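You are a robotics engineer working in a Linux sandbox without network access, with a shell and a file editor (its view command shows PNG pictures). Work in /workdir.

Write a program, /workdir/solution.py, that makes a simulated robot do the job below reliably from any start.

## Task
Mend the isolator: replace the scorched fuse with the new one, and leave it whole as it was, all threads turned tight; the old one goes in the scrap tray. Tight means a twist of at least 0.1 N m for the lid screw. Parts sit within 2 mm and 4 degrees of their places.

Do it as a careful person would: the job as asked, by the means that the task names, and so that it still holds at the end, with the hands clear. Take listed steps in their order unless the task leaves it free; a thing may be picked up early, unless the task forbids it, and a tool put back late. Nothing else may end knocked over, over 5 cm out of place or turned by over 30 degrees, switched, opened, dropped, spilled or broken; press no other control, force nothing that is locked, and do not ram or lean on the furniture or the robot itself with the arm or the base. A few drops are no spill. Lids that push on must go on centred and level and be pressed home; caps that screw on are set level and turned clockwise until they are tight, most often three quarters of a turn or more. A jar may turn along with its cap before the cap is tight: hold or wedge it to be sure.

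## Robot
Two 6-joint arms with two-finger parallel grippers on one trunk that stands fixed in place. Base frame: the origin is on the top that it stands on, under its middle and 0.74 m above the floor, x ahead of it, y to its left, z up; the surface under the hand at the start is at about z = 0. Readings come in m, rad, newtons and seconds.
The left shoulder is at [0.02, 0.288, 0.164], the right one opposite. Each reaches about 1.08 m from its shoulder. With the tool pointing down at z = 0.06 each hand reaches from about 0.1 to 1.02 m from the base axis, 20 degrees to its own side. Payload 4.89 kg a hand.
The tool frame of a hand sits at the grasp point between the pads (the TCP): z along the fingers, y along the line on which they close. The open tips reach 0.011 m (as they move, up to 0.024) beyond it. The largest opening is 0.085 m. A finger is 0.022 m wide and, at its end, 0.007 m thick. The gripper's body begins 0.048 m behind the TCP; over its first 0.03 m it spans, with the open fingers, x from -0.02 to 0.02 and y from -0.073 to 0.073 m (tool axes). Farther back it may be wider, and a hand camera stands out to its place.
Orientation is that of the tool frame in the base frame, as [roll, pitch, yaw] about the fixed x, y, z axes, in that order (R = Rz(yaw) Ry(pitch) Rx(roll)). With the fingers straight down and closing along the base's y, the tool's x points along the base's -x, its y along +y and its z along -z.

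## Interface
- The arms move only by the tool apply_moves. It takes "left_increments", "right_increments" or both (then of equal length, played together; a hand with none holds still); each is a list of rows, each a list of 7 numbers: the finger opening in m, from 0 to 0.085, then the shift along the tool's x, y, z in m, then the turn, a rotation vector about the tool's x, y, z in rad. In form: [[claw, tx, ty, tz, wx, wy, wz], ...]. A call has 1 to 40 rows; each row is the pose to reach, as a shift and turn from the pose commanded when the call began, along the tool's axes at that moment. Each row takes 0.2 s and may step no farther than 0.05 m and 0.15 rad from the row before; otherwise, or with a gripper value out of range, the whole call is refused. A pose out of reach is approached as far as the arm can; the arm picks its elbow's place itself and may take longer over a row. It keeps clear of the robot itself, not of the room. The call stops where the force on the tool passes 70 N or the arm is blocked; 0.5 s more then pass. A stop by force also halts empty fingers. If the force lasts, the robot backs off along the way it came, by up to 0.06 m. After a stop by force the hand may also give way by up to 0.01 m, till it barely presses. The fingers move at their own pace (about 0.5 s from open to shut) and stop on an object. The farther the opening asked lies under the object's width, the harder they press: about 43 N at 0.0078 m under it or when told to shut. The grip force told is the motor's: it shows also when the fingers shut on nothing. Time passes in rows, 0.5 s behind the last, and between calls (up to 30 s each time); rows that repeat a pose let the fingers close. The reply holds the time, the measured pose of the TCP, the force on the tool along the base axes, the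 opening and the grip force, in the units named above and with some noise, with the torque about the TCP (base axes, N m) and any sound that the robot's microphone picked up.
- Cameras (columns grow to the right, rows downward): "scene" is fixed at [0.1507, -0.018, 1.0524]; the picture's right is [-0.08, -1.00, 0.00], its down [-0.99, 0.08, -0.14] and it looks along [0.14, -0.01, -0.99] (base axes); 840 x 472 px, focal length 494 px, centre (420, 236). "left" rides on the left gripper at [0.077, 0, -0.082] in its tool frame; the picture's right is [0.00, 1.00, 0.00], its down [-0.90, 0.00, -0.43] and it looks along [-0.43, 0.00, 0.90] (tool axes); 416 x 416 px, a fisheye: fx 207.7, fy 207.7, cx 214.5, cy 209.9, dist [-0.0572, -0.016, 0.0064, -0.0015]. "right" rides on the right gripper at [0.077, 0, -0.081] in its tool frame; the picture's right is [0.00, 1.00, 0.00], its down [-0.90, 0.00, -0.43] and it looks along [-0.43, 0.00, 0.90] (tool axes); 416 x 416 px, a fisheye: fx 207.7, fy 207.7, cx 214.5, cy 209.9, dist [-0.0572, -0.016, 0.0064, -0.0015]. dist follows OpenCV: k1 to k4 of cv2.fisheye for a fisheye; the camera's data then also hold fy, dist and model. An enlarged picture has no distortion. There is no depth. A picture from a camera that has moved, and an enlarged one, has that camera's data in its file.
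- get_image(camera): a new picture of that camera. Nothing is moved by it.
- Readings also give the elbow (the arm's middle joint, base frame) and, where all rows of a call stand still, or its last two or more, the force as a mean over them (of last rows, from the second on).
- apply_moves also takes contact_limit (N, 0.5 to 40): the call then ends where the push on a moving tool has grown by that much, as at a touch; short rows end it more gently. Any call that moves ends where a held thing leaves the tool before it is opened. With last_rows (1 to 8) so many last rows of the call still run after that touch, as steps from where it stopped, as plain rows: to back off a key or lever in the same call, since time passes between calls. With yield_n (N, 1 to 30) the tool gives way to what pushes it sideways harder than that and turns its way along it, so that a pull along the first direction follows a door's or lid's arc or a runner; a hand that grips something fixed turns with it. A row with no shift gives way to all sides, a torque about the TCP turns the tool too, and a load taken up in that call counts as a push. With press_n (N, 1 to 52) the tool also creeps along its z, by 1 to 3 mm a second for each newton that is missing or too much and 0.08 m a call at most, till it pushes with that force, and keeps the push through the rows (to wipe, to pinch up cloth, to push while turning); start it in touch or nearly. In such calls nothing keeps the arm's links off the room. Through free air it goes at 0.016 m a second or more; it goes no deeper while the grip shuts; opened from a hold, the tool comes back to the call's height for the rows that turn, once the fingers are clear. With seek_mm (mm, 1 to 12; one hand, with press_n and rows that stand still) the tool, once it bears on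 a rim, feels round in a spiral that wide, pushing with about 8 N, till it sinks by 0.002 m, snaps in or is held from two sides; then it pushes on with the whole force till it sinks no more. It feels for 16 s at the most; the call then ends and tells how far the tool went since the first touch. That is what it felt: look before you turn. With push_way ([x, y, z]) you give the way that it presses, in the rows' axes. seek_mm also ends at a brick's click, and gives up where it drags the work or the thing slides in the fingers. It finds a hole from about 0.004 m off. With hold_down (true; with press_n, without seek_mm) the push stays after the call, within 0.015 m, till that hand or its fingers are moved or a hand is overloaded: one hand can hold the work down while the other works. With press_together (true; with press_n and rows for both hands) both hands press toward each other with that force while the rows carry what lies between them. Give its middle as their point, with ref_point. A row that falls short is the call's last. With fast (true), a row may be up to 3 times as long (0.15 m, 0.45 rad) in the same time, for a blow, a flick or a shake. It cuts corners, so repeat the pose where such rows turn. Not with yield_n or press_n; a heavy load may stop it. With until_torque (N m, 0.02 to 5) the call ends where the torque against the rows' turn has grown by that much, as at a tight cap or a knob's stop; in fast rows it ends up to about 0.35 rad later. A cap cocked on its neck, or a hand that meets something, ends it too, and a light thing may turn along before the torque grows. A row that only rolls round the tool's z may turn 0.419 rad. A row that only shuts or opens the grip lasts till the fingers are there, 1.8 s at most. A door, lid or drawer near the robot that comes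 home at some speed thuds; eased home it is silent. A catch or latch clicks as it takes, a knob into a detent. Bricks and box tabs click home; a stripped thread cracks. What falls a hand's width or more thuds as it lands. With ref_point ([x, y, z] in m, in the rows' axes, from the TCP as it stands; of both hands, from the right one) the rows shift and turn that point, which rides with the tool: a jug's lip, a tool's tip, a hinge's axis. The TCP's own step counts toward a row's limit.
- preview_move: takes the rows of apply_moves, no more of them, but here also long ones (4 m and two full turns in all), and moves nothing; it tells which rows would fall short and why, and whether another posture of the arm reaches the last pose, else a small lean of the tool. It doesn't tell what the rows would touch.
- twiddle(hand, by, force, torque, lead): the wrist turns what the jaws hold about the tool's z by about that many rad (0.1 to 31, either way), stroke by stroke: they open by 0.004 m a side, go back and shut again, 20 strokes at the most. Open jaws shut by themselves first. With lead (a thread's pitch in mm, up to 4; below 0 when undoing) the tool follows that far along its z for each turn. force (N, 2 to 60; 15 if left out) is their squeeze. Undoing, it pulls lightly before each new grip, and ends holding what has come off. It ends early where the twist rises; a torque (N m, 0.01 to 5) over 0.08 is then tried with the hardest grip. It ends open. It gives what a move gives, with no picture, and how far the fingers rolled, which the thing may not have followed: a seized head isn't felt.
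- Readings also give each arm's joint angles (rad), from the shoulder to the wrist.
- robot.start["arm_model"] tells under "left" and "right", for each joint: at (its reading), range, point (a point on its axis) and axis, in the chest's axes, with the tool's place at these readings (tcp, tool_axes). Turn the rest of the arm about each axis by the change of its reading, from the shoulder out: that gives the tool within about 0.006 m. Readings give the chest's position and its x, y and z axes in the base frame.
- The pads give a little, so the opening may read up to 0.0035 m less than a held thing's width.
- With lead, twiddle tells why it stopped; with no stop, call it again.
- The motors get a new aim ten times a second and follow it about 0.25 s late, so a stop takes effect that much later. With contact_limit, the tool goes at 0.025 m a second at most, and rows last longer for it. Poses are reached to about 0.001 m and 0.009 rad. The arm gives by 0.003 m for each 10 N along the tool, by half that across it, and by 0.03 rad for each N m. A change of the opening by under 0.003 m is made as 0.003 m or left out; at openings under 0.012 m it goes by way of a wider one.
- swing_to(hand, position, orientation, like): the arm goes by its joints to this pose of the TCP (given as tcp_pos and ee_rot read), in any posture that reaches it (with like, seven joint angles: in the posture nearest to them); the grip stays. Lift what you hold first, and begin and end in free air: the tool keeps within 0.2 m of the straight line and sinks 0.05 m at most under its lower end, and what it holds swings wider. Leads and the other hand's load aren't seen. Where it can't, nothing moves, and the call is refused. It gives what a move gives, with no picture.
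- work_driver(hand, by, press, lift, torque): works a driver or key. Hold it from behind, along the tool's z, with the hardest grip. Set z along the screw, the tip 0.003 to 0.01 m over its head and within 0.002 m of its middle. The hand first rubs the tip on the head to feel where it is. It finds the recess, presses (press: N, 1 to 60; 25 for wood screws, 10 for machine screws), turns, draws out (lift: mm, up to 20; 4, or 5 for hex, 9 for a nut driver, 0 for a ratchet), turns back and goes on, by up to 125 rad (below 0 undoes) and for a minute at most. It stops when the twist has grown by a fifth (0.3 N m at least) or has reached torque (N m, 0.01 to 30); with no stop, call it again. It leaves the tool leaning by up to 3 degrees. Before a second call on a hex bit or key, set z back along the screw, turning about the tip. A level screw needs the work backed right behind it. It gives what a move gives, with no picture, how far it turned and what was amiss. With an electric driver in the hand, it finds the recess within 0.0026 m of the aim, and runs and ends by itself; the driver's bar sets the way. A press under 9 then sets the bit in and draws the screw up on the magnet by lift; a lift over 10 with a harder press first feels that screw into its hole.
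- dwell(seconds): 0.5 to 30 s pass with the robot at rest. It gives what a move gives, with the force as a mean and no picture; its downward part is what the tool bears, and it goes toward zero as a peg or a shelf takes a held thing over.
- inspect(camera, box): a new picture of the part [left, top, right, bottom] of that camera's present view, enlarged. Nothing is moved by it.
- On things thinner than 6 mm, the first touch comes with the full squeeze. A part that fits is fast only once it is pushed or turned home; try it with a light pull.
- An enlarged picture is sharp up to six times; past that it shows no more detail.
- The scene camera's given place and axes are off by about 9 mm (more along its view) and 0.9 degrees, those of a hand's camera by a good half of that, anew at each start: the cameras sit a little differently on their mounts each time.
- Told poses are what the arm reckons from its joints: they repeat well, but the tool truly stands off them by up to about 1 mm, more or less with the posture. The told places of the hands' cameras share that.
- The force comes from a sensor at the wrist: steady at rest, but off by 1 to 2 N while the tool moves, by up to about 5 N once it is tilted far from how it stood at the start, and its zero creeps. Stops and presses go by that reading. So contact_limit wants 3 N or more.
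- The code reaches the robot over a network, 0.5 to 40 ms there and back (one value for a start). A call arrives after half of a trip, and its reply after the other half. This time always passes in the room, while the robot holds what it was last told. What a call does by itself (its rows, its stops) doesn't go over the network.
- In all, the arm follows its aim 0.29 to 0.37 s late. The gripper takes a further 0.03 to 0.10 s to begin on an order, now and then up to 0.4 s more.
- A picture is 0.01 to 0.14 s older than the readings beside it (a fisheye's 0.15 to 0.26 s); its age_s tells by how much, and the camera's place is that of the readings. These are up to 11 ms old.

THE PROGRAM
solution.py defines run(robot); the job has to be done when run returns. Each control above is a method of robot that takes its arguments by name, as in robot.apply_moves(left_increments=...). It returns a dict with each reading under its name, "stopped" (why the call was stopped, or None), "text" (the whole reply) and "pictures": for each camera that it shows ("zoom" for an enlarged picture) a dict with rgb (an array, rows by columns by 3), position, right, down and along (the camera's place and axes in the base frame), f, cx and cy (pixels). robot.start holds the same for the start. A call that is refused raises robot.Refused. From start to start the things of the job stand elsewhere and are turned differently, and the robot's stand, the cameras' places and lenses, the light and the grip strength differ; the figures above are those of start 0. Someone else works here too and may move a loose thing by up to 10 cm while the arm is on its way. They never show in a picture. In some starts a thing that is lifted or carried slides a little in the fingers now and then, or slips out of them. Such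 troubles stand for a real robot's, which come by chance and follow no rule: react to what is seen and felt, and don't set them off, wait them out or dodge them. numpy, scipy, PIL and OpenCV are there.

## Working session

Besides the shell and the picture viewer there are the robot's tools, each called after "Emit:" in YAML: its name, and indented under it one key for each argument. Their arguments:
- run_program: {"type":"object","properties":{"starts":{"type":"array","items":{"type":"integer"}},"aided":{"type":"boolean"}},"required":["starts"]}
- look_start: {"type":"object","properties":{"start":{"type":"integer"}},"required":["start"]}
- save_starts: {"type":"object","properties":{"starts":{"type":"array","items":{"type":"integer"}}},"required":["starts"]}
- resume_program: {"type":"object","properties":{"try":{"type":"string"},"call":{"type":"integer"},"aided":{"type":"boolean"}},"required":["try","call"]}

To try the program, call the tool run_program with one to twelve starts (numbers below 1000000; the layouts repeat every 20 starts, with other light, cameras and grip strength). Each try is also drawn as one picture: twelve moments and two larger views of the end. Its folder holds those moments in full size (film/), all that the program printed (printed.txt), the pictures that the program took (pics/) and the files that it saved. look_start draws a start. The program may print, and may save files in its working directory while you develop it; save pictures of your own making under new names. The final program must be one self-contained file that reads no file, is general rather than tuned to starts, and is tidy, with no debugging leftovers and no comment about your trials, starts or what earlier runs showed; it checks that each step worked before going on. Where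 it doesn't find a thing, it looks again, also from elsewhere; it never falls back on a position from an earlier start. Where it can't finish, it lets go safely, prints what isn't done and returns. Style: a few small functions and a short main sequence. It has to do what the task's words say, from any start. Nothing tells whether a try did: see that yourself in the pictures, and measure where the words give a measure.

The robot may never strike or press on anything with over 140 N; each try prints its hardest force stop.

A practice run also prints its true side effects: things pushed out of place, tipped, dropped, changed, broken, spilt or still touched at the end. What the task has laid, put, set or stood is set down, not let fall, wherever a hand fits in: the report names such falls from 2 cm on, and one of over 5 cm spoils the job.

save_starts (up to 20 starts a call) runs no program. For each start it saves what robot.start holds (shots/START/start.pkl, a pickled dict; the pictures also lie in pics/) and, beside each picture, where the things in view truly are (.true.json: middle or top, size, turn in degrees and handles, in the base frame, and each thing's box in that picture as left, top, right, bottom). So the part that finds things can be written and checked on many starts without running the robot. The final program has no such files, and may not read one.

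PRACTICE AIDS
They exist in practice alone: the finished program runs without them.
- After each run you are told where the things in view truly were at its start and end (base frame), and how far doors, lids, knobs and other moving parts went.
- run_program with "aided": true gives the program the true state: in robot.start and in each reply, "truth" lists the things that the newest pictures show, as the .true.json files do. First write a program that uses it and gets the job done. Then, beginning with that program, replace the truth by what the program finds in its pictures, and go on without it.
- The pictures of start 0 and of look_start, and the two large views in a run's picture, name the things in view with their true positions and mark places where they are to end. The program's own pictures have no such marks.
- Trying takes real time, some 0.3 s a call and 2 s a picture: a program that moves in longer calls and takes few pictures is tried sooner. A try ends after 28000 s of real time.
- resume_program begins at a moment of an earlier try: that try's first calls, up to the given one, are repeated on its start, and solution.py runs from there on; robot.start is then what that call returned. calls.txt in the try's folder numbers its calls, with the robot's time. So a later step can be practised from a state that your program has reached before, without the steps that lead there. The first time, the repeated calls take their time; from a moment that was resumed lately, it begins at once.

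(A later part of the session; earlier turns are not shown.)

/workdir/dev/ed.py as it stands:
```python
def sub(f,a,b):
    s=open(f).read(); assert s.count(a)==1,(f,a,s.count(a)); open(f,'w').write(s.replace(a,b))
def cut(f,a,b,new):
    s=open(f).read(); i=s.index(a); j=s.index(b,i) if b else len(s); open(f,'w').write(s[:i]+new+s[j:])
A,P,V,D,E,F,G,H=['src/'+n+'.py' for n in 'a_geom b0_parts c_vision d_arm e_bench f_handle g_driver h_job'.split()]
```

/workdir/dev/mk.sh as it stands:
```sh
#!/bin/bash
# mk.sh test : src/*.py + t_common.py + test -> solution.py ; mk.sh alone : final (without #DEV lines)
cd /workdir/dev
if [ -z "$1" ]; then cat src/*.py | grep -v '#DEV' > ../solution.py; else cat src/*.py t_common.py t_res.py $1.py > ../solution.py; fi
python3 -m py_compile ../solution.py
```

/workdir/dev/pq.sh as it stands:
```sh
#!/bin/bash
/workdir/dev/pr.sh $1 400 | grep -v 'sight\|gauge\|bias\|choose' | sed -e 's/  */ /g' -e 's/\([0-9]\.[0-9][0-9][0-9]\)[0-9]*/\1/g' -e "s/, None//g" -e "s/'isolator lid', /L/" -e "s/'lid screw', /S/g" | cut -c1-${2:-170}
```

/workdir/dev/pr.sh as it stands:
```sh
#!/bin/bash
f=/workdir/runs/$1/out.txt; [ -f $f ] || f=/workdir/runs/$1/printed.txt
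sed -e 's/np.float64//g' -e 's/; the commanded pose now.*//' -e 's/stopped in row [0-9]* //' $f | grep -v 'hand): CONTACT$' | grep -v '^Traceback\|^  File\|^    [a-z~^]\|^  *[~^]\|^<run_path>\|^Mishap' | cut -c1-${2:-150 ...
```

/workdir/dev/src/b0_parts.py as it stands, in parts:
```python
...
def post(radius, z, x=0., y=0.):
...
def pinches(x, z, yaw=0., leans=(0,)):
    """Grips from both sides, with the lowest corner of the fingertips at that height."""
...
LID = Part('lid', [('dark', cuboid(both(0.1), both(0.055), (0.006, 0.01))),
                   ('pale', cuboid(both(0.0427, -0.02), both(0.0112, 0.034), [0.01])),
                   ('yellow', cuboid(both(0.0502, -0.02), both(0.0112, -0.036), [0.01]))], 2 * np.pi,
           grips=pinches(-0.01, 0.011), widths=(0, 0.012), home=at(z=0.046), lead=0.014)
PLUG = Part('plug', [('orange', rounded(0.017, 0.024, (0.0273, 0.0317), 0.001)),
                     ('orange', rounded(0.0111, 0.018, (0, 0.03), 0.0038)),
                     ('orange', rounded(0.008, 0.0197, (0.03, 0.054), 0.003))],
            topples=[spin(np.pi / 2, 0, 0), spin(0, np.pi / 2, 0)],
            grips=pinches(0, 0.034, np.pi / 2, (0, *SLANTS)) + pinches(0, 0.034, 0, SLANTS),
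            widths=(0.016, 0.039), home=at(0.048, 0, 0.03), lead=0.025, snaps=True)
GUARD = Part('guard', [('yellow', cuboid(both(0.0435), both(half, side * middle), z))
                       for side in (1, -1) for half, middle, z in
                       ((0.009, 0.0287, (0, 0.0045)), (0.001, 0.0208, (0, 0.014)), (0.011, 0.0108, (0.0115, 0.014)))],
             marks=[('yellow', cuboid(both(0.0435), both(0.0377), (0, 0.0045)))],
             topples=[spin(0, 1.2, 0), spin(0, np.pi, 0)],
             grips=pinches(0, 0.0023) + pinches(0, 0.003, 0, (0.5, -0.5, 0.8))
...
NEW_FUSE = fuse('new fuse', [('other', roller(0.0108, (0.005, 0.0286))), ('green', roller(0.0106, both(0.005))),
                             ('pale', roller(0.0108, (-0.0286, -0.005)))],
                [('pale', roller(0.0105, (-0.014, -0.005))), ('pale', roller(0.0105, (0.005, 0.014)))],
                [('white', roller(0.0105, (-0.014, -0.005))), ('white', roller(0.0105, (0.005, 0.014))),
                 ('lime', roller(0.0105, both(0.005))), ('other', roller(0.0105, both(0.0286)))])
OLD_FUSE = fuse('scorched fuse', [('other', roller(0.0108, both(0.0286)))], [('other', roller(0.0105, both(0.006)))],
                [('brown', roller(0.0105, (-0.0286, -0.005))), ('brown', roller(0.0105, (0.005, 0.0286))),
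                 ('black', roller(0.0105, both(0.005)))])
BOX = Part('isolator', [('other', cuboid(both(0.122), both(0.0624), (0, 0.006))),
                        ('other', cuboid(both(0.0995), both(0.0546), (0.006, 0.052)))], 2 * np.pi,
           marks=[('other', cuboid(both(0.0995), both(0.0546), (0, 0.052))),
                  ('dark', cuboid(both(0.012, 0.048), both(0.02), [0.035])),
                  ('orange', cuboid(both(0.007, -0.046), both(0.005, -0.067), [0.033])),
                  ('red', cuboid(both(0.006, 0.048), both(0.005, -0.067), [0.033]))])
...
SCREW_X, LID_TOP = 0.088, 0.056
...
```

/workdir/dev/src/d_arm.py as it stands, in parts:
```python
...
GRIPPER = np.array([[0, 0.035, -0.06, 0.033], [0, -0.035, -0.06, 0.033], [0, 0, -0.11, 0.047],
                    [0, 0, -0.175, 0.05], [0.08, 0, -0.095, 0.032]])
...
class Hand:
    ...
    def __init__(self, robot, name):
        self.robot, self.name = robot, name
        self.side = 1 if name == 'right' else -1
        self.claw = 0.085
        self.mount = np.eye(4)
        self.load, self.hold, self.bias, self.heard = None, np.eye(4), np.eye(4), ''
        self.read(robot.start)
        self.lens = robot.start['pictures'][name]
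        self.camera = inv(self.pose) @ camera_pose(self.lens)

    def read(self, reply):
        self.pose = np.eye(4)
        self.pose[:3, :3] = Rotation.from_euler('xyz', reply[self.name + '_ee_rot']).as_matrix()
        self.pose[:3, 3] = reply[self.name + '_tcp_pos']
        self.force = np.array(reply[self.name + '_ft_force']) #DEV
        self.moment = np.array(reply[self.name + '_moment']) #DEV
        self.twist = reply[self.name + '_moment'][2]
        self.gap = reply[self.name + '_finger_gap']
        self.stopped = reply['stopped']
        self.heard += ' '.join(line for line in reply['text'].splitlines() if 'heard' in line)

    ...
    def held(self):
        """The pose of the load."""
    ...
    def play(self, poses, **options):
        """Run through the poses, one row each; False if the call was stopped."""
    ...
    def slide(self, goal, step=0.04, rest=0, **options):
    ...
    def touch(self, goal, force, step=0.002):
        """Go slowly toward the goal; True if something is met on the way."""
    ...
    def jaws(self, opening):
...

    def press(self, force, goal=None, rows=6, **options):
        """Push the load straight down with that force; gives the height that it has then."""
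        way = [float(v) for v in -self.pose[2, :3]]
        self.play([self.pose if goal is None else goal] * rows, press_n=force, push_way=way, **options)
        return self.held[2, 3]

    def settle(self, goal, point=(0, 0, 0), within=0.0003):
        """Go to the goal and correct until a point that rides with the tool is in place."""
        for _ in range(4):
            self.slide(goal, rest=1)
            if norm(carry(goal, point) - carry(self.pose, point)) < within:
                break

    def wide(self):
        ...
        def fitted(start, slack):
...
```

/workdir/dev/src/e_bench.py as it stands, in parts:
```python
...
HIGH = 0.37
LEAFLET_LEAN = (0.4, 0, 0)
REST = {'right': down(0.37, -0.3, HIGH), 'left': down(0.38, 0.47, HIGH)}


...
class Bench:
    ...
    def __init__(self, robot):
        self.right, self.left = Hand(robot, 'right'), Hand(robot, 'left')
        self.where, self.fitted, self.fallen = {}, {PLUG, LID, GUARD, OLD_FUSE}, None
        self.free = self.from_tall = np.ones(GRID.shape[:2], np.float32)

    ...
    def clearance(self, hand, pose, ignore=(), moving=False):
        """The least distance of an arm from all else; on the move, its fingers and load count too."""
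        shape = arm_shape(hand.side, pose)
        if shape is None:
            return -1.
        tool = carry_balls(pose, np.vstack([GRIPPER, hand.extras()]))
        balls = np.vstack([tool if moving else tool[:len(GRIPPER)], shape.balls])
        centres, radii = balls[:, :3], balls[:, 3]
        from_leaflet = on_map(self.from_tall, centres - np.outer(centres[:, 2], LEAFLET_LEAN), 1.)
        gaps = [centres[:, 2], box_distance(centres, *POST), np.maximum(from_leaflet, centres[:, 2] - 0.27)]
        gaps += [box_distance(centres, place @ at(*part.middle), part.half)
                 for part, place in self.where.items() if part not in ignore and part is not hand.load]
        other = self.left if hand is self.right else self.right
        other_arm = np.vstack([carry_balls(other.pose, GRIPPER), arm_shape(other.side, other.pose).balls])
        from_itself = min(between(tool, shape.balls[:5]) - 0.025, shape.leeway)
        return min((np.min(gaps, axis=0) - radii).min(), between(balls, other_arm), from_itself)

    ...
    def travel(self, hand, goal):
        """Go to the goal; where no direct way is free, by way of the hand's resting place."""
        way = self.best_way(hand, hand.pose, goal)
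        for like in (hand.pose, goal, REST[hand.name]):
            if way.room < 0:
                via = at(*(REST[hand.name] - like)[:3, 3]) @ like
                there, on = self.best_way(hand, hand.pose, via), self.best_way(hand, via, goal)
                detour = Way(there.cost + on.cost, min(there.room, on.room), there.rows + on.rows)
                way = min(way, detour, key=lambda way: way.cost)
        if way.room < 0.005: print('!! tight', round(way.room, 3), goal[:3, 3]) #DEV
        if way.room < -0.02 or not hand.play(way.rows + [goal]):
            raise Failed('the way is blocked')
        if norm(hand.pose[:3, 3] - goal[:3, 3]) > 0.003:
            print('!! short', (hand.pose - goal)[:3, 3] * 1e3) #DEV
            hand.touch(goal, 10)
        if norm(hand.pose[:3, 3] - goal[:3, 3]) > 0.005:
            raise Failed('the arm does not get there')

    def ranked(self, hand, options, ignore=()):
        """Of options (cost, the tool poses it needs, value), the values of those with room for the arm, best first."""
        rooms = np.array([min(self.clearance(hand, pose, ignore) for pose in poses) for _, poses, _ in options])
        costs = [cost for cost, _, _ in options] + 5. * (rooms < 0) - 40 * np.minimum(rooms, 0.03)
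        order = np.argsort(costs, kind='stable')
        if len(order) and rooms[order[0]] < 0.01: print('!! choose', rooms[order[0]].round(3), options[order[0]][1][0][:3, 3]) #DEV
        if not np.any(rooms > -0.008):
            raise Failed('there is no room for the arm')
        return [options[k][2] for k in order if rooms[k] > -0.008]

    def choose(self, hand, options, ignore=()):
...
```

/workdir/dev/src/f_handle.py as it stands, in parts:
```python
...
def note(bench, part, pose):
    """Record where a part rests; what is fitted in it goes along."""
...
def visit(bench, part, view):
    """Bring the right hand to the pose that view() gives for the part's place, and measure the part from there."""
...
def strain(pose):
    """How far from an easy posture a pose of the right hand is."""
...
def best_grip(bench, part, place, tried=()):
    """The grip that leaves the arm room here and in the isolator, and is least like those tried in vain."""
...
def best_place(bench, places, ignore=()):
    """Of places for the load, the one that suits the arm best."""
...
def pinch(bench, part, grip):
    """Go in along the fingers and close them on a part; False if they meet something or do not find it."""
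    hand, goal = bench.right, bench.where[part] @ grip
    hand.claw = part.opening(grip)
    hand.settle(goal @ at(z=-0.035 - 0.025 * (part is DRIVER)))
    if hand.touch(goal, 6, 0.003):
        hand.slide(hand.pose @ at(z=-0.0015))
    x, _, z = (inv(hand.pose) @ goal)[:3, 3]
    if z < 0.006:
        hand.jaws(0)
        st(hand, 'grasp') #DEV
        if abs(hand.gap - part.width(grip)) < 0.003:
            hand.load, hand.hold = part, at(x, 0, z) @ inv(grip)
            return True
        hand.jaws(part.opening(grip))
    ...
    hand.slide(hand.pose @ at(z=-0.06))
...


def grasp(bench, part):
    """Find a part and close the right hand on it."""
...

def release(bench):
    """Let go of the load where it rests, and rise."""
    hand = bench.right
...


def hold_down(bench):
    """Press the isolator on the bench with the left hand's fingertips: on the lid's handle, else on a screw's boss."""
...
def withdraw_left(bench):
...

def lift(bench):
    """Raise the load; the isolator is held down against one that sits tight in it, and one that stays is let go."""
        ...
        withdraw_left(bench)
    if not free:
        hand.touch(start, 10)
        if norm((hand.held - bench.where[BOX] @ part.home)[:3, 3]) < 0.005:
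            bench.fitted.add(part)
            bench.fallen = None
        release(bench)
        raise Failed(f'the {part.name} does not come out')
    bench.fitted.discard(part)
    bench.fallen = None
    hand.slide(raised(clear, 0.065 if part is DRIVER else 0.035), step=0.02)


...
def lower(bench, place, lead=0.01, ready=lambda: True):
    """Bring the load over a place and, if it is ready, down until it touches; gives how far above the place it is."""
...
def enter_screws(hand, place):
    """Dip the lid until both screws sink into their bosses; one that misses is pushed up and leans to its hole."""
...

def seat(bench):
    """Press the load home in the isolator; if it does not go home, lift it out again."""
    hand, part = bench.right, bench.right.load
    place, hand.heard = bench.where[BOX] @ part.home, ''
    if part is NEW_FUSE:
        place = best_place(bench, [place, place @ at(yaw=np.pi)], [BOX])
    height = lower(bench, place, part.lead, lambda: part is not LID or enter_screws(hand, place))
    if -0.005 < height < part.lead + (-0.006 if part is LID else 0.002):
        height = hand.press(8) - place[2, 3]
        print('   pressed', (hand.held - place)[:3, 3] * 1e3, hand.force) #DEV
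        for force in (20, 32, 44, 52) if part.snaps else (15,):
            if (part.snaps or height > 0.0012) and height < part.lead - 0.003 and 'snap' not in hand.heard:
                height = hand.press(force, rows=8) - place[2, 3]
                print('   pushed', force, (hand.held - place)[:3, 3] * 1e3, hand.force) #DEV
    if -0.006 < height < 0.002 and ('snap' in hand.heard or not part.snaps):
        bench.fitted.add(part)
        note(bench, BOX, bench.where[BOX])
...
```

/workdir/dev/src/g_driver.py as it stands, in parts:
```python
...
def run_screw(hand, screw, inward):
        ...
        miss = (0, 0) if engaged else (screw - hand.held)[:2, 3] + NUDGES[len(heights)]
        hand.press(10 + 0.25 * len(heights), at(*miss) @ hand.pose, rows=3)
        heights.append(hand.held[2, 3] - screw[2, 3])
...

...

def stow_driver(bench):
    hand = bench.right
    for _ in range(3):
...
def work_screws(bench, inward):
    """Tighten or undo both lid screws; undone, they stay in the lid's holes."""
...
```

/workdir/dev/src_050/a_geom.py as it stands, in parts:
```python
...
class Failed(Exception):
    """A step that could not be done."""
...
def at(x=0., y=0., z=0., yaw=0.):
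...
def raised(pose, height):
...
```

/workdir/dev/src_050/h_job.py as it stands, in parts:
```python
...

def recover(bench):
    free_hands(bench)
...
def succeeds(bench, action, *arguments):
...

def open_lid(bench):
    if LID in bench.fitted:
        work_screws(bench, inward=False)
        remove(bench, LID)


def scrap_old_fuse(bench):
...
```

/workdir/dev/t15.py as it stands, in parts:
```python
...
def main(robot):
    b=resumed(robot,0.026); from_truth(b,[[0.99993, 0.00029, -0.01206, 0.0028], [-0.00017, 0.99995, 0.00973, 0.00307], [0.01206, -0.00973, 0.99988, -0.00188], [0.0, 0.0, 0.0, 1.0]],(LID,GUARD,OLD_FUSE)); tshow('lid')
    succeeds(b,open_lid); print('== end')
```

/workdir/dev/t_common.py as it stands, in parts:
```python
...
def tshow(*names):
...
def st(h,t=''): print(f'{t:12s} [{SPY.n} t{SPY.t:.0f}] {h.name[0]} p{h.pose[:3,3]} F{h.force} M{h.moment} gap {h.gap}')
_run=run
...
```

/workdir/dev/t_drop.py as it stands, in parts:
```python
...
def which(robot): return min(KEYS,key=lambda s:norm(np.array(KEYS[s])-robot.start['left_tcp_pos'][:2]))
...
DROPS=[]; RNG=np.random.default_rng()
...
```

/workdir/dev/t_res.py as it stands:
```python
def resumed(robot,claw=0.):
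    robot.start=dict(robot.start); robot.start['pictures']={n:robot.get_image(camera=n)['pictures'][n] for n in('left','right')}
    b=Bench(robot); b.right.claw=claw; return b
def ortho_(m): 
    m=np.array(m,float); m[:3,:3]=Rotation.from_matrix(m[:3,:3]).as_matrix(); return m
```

```bash
cd /workdir/dev && cat > y2.py <<'E'
from ed import *
cut(D,"    def press(self","    def settle(",'''    def press(self, force, poses=None, **options):
        """Push the load straight down with that force, on the spot or all through the poses."""
        way = [float(v) for v in -self.pose[2, :3]]
        self.play(poses or [self.pose] * 7, press_n=force, push_way=way, **options)

''')
sub(G,"at(*miss) @ hand.pose, rows=3)","[at(*miss) @ hand.pose] * 3)")
cut(F,"def seat(bench)",None,'''def seat(bench):
    """Press the load home in the isolator; if it does not go home, lift it out again."""
    hand, part = bench.right, bench.right.load
    place = bench.where[BOX] @ part.home
    if part is NEW_FUSE:
        place = best_place(bench, [place, place @ at(yaw=np.pi)], [BOX])
    hand.heard = ''
    height = lower(bench, place, part.lead, lambda: part is not LID or enter_screws(hand, place))
    if -0.005 < height < part.lead + (-0.006 if part is LID else 0.002) and push_home(hand, place):
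        bench.fitted.add(part)
        note(bench, BOX, bench.where[BOX])
        return True
    bench.where[part], bench.fallen = hand.held, part
    lift(bench)
    return False
''')
sub(F,"def lift(bench):",'''def push_home(hand, place):
    """Press the load ever harder until it snaps in, or rub it round until it sinks in; False if it is not home."""
    part = hand.load
    hand.press(8)
    for force, radius in ((20, 0.001), (32, 0.0015), (44, 0.002), (52, 0.0025)):
        height = hand.held[2, 3] - place[2, 3]
        print('   pressed', (hand.held - place)[:3, 3] * 1e3, hand.force) #DEV
        if height > part.lead - 0.003 or ('snap' in hand.heard if part.snaps else height < 0.0012):
            break
        if part.snaps:
            hand.press(force)
        else:
            middle = raised(place, height) @ inv(hand.hold)
            hand.press(8, [at(*point) @ middle for point in post(radius, [0])[::3].repeat(2, axis=0)] + [middle] * 3)
    return -0.006 < hand.held[2, 3] - place[2, 3] < 0.002 and ('snap' in hand.heard or not part.snaps)


def lift(bench):''')
cut(F,"    if not free:\n        hand.touch(start","        release(bench)\n        raise Failed(f'the {part.name} does not come",'''    if not free:
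        hand.touch(start, 10)
        home = bench.where[BOX] @ part.home
        if norm((hand.held - home)[:3, 3]) < 0.012:
            if part is LID:
                push_home(hand, home)
            bench.fitted.add(part)
            bench.where[part], bench.fallen = home, None
''')
sub(E,"        self.free = self.from_tall","        self.screws_loose, self.barred = False, []\n        self.free = self.from_tall")
sub(E,"""            raise Failed('the arm does not get there')""","""            self.barred.append(goal)
            raise Failed('the arm does not get there')""")
sub(E,"""        order = np.argsort(costs""","""        costs += [5 * sum(np.allclose(pose, barred, atol=0.04) for pose in poses for barred in self.barred)
                  for _, poses, _ in options]
        order = np.argsort(costs""")
sub(E,"""        from_itself =""","""        other_arm[len(GRIPPER):len(GRIPPER) + 8, 3] += UPPER_ARM_MARGIN
        from_itself =""")
sub(E,"LEAFLET_LEAN = (0.4, 0, 0)\n","LEAFLET_LEAN = (0.4, 0, 0)\nUPPER_ARM_MARGIN = 0.018\n")
sub(G,"    stow_driver(bench)\n","    bench.screws_loose = not inward\n    stow_driver(bench)\n")
sub(H,"def recover(bench):",'''def straighten_screws(bench):
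    """Close the fingers round each loose screw from two sides, so that one that leans in its hole drops in."""
    hand = bench.right
    visit(bench, BOX, lambda box: raised(box @ best_grip(bench, LID, box), 0.14))
    for end in (1, -1):
        for turn in (0, np.pi / 2, 0):
            poses = [bench.where[BOX] @ grip for grip in pinches(end * SCREW_X, LID_TOP + 0.005, turn)]
            goal = bench.choose(hand, [(strain(pose), [pose], pose) for pose in poses])
            hand.claw = 0.045
            bench.travel(hand, raised(goal, 0.03))
            if not hand.touch(goal, 5, 0.004):
                hand.jaws(0.012)
                hand.jaws(0.045)
            hand.slide(raised(goal, 0.03))
            hand.wide(); tshow('lid') #DEV


def recover(bench):''')
sub(H,"""        bench.fallen = None


def stand""","""        bench.fallen = None
    if bench.screws_loose and LID in bench.fitted:
        straighten_screws(bench)


def stand""")
sub(H,"""def open_lid(bench):
    if LID in bench.fitted:
""","""def open_lid(bench):
    \"\"\"Undo the screws and take the lid off; screws that fell back on their threads have to be run in first.\"\"\"
    if LID in bench.fitted:
        if bench.screws_loose:
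            work_screws(bench, inward=True)
""")
E
PYTHONPATH=. python3 y2.py; cat > t16.py <<'E'

E
python3 - <<'E'
s=open('/workdir/dev/t15.py').read()
open('/workdir/dev/t16.py','w').write(s.replace("succeeds(b,open_lid)","b.screws_loose=True; b.fitted.discard(LID); b.fallen=LID; succeeds(b,recover); succeeds(b,work_screws,True)").replace("(LID,GUARD,OLD_FUSE)","(LID,GUARD,NEW_FUSE)"))
E
./mk.sh t16
```

```text
(no output)
```

Emit:
resume_program:
  try: "051_start3230"
  call: 279
  aided: true

```text
start 3230: the program ran to its end; ended at 586 s after 69 calls; force stops 1, the hardest at 70 N; side effects: wj drivers power is still touched; picture: runs/054_start3230/film.png
truly, at the start (base frame, m): isolator middle [0.231, -0.092, 0.026], turned -71.0 degrees; isolator lid middle [0.237, -0.09, 0.059], turned -71.0 degrees; new fuse middle [0.446, -0.255, 0.011], turned -97.0 degrees; lid screw middle [0.208, -0.007, 0.049], turned -71.0 degrees; lid screw middle [0.266, -0.173, 0.049], turned -71.0 degrees; orange service plug middle [0.253, -0.135, 0.057], turned -71.0 degrees; scrap top [0.32, 0.135, 0.004], turned -88.0 degrees; leaflet middle [0.652, -0.007, 0.133], turned -87.0 degrees; fuse rest middle [0.35, -0.305, 0.009], turned -87.0 degrees; electric cross screwdriver middle [0.238, -0.466, 0.159], turned -109.0 degrees; way bar (green end pushed in: it drives in; red: o middle [0.234, -0.464, 0.108], slid to 0.005 (shut -0.005, open 0.005); screw stand middle [0.265, -0.305, 0.009], turned -92.0 degrees; electric cross screwdriver shaft middle [0.239, -0.466, 0.055], turned to -0.0 degrees (shut 0.0, open 360.0); tool block middle [0.239, -0.466, 0.035], turned -109.0 degrees; scrap tray middle [0.32, 0.135, 0.011], turned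 -88.0 degrees; return tags bin middle [0.695, 0.41, 0.04], turned -88.0 degrees
truly, at the end (base frame, m): isolator middle [0.23, -0.093, 0.026], turned -71.0 degrees; yellow fuse guard middle [0.227, -0.062, 0.037], turned -71.0 degrees; isolator lid middle [0.45, -0.21, 0.013], turned -70.0 degrees; lid screw middle [0.42, -0.127, 0.011], turned -53.0 degrees; lid screw middle [0.479, -0.293, 0.011], turned -8.0 degrees; orange service plug middle [0.371, -0.07, 0.027], turned -71.0 degrees; scorched fuse middle [0.32, 0.137, 0.015], turned -88.0 degrees; scrap top [0.32, 0.135, 0.004], turned -88.0 degrees; electric cross screwdriver middle [0.26, -0.161, 0.2], turned 30.0 degrees; way bar (green end pushed in: it drives in; red: o middle [0.264, -0.165, 0.149], slid to 0.005 (shut -0.005, open 0.005); electric cross screwdriver shaft middle [0.262, -0.16, 0.096], turned to 5731.2 degrees (shut 0.0, open 360.0); screw stand middle [0.265, -0.305, 0.009], turned -92.0 degrees; fuse rest middle [0.35, -0.305, 0.009], turned -87.0 degrees; tool block middle [0.239, -0.465, 0.035], turned -109.0 degrees; scrap tray middle [0.32, 0.135, 0.011], turned -88.0 degrees; leaflet middle [0.652, -0.007, 0.133], turned -87.0 degrees
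truly, parts that move: way bar (green end pushed in: it drives in; red: o slides from -5 (shut) to 5 (open) mm: 5 at the start, -5 to 5 on the way, 5 at the end; electric cross screwdriver shaft turns from 0 (shut) to 360 (open) degrees: -0 at the start, -0 to 5731.2 on the way, 5731.2 at the end
['== end'] ['mishap 69 586 the bit does not meet the isolator'] == end
```

```bash
cd /workdir/dev && ./pq.sh 054_start3230 | head -70
```

```text
 T [(L[0.239, -0.091, 0.063], -70.0, 2), (S[0.208, -0.008, 0.053], -49.0, 0), (S[0.269, -0.174, 0.06], 0.0, 41)]
 fallen lid 0.04 0.77 [ 0.238 -0.091 0.05 ] [-70.489 1.359]
 T [(L[0.239, -0.091, 0.063], -70.0, 2), (S[0.208, -0.008, 0.053], -49.0, 0), (S[0.269, -0.174, 0.06], 0.0, 41)]
grasp [24 t501] r p[ 0.234 -0.083 0.085 ] F[ 1.7 -0.3 1. ] M[-0.02 0.05 0.07] gap 0.012
lifted [26 t505] r p[ 0.234 -0.083 0.138] F[ 0.7 -0.2 -1.3] M[ 0.07 0.13 -0.02] gap 0.012
 T [(L[0.237, -0.092, 0.117], -70.0, 2), (S[0.208, -0.008, 0.103], -53.0, 2), (S[0.266, -0.175, 0.11], -8.0, 2)]
 settled [-0.296 -0.762 14.569]
 touched [-0.019 0.119 1.135] [ 0.9 -0.1 -0.4]
grasp [47 t543] r p[ 0.241 -0.465 0.199] F[ 0.7 -0.8 0.7] M[ 0.14 0.1 -0.05] gap 0.042
lifted [50 t547] r p[ 0.241 -0.465 0.283] F[ 0.8 -1.2 -3.2] M[ 0.18 0.06 -0.07] gap 0.042
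 T [(L[0.45, -0.21, 0.013], -70.0, 0), (S[0.42, -0.127, 0.011], -53.0, 0), (S[0.479, -0.293, 0.011], -8.0, 0)]
 [60 t571] heard: click
bar [60 t571] l p[ 0.322 -0.096 0.234] F[-1.2 2.6 0.4] M[-0.02 0.07 -0.15] gap 0.085
!! mishap 69 586 the bit does not meet the isolator
== end
```

```bash
cd /workdir/dev && python3 - <<'E'
s=open('/workdir/dev/t15.py').read()
open('/workdir/dev/t16.py','w').write(s.replace("succeeds(b,open_lid); print('== end')","""r=b.right; grasp(b,LID); p=r.pose
    for k in range(1,13):
        r.slide(raised(p,0.0015*k),rest=2); st(r,'up %d'%k); r.wide(); tshow('lid','isolator')
    print('== end')"""))
E
./mk.sh t16
```

```text
(no output)
```

Emit:
resume_program:
  try: "050_start3230"
  call: 168
  aided: true

```text
start 3230: the program ran to its end; ended at 330 s after 41 calls; force stops 0; side effects: wj lid is still touched; picture: runs/055_start3230/film.png
truly, at the start (base frame, m): isolator middle [0.231, -0.092, 0.026], turned -71.0 degrees; isolator lid middle [0.237, -0.09, 0.059], turned -71.0 degrees; new fuse middle [0.446, -0.255, 0.011], turned -97.0 degrees; lid screw middle [0.208, -0.007, 0.049], turned -71.0 degrees; lid screw middle [0.266, -0.173, 0.049], turned -71.0 degrees; orange service plug middle [0.253, -0.135, 0.057], turned -71.0 degrees; scrap top [0.32, 0.135, 0.004], turned -88.0 degrees; leaflet middle [0.652, -0.007, 0.133], turned -87.0 degrees; fuse rest middle [0.35, -0.305, 0.009], turned -87.0 degrees; electric cross screwdriver middle [0.238, -0.466, 0.159], turned -109.0 degrees; way bar (green end pushed in: it drives in; red: o middle [0.234, -0.464, 0.108], slid to 0.005 (shut -0.005, open 0.005); screw stand middle [0.265, -0.305, 0.009], turned -92.0 degrees; electric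 cross screwdriver shaft middle [0.239, -0.466, 0.055], turned to -0.0 degrees (shut 0.0, open 360.0); tool block middle [0.239, -0.466, 0.035], turned -109.0 degrees; scrap tray middle [0.32, 0.135, 0.011], turned -88.0 degrees; return tags bin middle [0.695, 0.41, 0.04], turned -88.0 degrees
truly, at the end (base frame, m): isolator middle [0.231, -0.092, 0.026], turned -71.0 degrees; isolator lid middle [0.237, -0.09, 0.077], turned -71.0 degrees; new fuse middle [0.446, -0.255, 0.011], turned -97.0 degrees; lid screw middle [0.209, -0.007, 0.067], turned -146.0 degrees; lid screw middle [0.267, -0.173, 0.067], turned 114.0 degrees; orange service plug middle [0.37, -0.07, 0.027], turned -71.0 degrees; scrap top [0.32, 0.135, 0.004], turned -88.0 degrees; screw stand middle [0.265, -0.305, 0.009], turned -92.0 degrees; scrap tray middle [0.32, 0.135, 0.011], turned -88.0 degrees; fuse rest middle [0.35, -0.305, 0.009], turned -87.0 degrees; tool block middle [0.239, -0.466, 0.035], turned -109.0 degrees; leaflet middle [0.652, -0.007, 0.133], turned -87.0 degrees
truly, parts that move: way bar (green end pushed in: it drives in; red: o slides from -5 (shut) to 5 (open) mm: 5 at the start, -5 to 5 on the way, -5 at the end; electric cross screwdriver shaft turns from 0 (shut) to 360 (open) degrees: -0 at the start, -0 to -0 on the way, -0 at the end
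['== end'] [] == end
```

```bash
cd /workdir/dev && ./pq.sh 055_start3230 | head -70
```

```text
 T [(L[0.236, -0.09, 0.059], -71.0, 0), (S[0.208, -0.007, 0.053], -146.0, 0), (S[0.266, -0.173, 0.053], 114.0, 0)]
grasp [16 t314] r p[ 0.233 -0.080 0.081] F[-0.1 -0.6 0.1] M[0.17 0.02 0.03] gap 0.012
up 1 [18 t315] r p[ 0.233 -0.080 0.081] F[ 0. -0.1 -0.6] M[0.03 0. 0.03] gap 0.012
 T [('isolator', [0.231, -0.092, 0.026], -71.0, 0), (L[0.237, -0.09, 0.06], -71.0, 0), (S[0.208, -0.007, 0.053], -146.0, 0), (S[0.266, -0.173, 0.053], 114.0, 0)]
up 2 [20 t316] r p[ 0.233 -0.080 0.084] F[ 0.3 0.1 -1. ] M[0.03 0.06 0.01] gap 0.012
 T [('isolator', [0.231, -0.092, 0.026], -71.0, 0), (L[0.237, -0.09, 0.062], -71.0, 0), (S[0.208, -0.007, 0.053], -146.0, 0), (S[0.266, -0.173, 0.053], 114.0, 0)]
up 3 [22 t318] r p[ 0.233 -0.080 0.085] F[ 0.7 0.2 -2.5] M[0.13 0.1 0.06] gap 0.012
 T [('isolator', [0.231, -0.092, 0.026], -71.0, 0), (L[0.237, -0.089, 0.063], -71.0, 0), (S[0.208, -0.007, 0.053], -146.0, 0), (S[0.266, -0.173, 0.053], 114.0, 0)]
up 4 [24 t319] r p[ 0.232 -0.080 0.088] F[ 0.1 -0.1 -1.2] M[ 0.06 0.01 -0.01] gap 0.012
 T [('isolator', [0.231, -0.092, 0.026], -71.0, 0), (L[0.236, -0.09, 0.066], -71.0, 0), (S[0.209, -0.007, 0.056], -146.0, 0), (S[0.266, -0.173, 0.056], 114.0, 0)]
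up 5 [26 t320] r p[ 0.232 -0.080 0.088] F[ 0.1 -0.2 -1.1] M[0.08 0. 0. ] gap 0.012
 T [('isolator', [0.231, -0.092, 0.026], -71.0, 0), (L[0.236, -0.09, 0.066], -71.0, 0), (S[0.208, -0.007, 0.056], -146.0, 0), (S[0.266, -0.173, 0.056], 114.0, 0)]
up 6 [28 t322] r p[ 0.233 -0.080 0.090] F[ 0. -0.3 -1.1] M[ 0.07 0.02 -0.02] gap 0.012
 T [('isolator', [0.231, -0.092, 0.026], -71.0, 0), (L[0.237, -0.09, 0.068], -71.0, 0), (S[0.209, -0.007, 0.058], -146.0, 0), (S[0.267, -0.173, 0.058], 114.0, 0)]
up 7 [30 t323] r p[ 0.233 -0.080 0.091] F[ 0.4 0. -1.2] M[0.04 0.07 0. ] gap 0.012
 T [('isolator', [0.231, -0.092, 0.026], -71.0, 0), (L[0.237, -0.09, 0.07], -71.0, 0), (S[0.209, -0.007, 0.06], -146.0, 0), (S[0.267, -0.173, 0.06], 114.0, 0)]
up 8 [32 t324] r p[ 0.232 -0.080 0.093] F[ 0.7 -0.1 -1.3] M[0.06 0.1 0. ] gap 0.012
 T [('isolator', [0.231, -0.092, 0.026], -71.0, 0), (L[0.236, -0.09, 0.071], -71.0, 0), (S[0.208, -0.007, 0.061], -146.0, 0), (S[0.266, -0.173, 0.061], 114.0, 0)]
up 9 [34 t326] r p[ 0.233 -0.081 0.095 ] F[ 0.3 0.3 -1.5] M[0.01 0.07 0. ] gap 0.012
 T [('isolator', [0.231, -0.092, 0.026], -71.0, 0), (L[0.237, -0.091, 0.073], -71.0, 0), (S[0.208, -0.008, 0.063], -146.0, 0), (S[0.267, -0.174, 0.063], 114.0, 0)]
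up 10 [36 t327] r p[ 0.233 -0.080 0.096] F[ 0.1 0.3 -1.3] M[0.01 0.05 0.01] gap 0.012
 T [('isolator', [0.231, -0.092, 0.026], -71.0, 0), (L[0.237, -0.09, 0.074], -71.0, 0), (S[0.209, -0.007, 0.064], -146.0, 0), (S[0.267, -0.173, 0.064], 114.0, 0)]
up 11 [38 t328] r p[ 0.232 -0.080 0.097] F[ 0.6 0. -1. ] M[0.05 0.11 0.03] gap 0.012
 T [('isolator', [0.231, -0.092, 0.026], -71.0, 0), (L[0.236, -0.09, 0.075], -71.0, 0), (S[0.208, -0.007, 0.065], -146.0, 0), (S[0.266, -0.173, 0.065], 114.0, 0)]
up 12 [40 t330] r p[ 0.233 -0.080 0.099] F[-0.1 0.1 -1.4] M[0.03 0. 0.02] gap 0.012
 T [('isolator', [0.231, -0.092, 0.026], -71.0, 0), (L[0.237, -0.09, 0.077], -71.0, 0), (S[0.209, -0.007, 0.067], -146.0, 0), (S[0.267, -0.173, 0.067], 114.0, 0)]
== end
```

```bash
cd /workdir/dev && cat > y3.py <<'E'
from ed import *
cut(H,"def straighten_screws(bench):","def recover(bench):","")
sub(H,"""    if bench.screws_loose and LID in bench.fitted:
        straighten_screws(bench)
""","")
sub(H,"""    \"\"\"Undo the screws and take the lid off; screws that fell back on their threads have to be run in first.\"\"\"
    if LID in bench.fitted:
        if bench.screws_loose:
            work_screws(bench, inward=True)
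""","""    if LID in bench.fitted:
""")
sub(G,"    bench.screws_loose = not inward\n","")
sub(E,"        self.screws_loose, self.barred = False, []\n","")
sub(E,"self.where, self.fitted, self.fallen = {}, {PLUG, LID, GUARD, OLD_FUSE}, None","self.where, self.fitted, self.fallen, self.barred = {}, {PLUG, LID, GUARD, OLD_FUSE}, None, []")
cut(F,"def lift(bench):","    bench.fitted.discard(part)\n    bench.fallen = None",'''def lift(bench):
    """Raise the load, and let go of one that stays.

    The isolator is held down against a part that sits tight; the lid has to come up without the isolator's weight."""
    hand, part = bench.right, bench.right.load
    start, clear = hand.pose, raised(hand.pose, 0.018)
    free = not hand.touch(clear, 7)
    if part is LID:
        free = hand.slide(clear, step=0.0015, rest=3) and hand.weight < hand.tare + 3.3
        print('   weight', round(hand.weight - hand.tare, 1)) #DEV
    elif not free:
        hold_down(bench)
        free = hand.slide(clear, step=0.002)
        withdraw_left(bench)
    if not free:
        hand.touch(start, 20)
        if norm((hand.held - bench.where[BOX] @ part.home)[:3, 3]) < 0.005:
            bench.fitted.add(part)
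            bench.fallen = None
        release(bench)
        raise Failed(f'the {part.name} does not come out')
''')
sub(F,"""    if hand.touch(goal, 6, 0.003):""","""    hand.tare = hand.weight
    if hand.touch(goal, 6, 0.003):""")
sub(F,"""    bench.where[part], bench.fallen = hand.held, part
""","""    bench.where[part], bench.fallen = hand.held, part
    hand.slide(raised(hand.pose, 0.001))
""")
sub(D,"        self.twist = reply[self.name + '_moment'][2]\n","        self.weight, self.twist = -reply[self.name + '_ft_force'][2], reply[self.name + '_moment'][2]\n")
sub(D,"        self.claw = 0.085\n","        self.claw, self.tare = 0.085, 0.\n")
E
PYTHONPATH=. python3 y3.py; cat > t17_tail.py <<'E'
PLAN={5:[('undo','lid','lift',0.09)],17:[('lid back','lid','lower',0.085)],10:[('lid back','lid','lift',0.045)],11:[('undo','lid','carry',3)],2:[('undo','lid','lift',0.07)],13:[('lid back','lid','carry',3)]}
OFF={0:(1,0),3:(0,1),7:(-1,0.3),9:(0.5,-0.9),14:(0.8,0.8)}
_es=enter_screws
def enter_screws(hand,place):
    ok=_es(hand,place)
    if ok and S_ in OFF:
        d=place[:3,:2]@np.array(OFF.pop(S_))*0.0011; hand.hold=inv(hand.pose)@at(*-d)@hand.held; print('!! OFFSET')
    return ok
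_rs=run_screw
def run_screw(h,s,i,done=[]):
    if S_==6 and not done: done.append(1); print('!! SKIP'); return True
    return _rs(h,s,i)
def main(robot):
    global S_
    S_=which(robot)
    DROPS.extend(PLAN.get(S_,[])); _run(robot); print("== end",SPY.n,round(SPY.t))
E
cat t_drop.py t17_tail.py > t17.py; ./mk.sh t17
```

```text
(no output)
```

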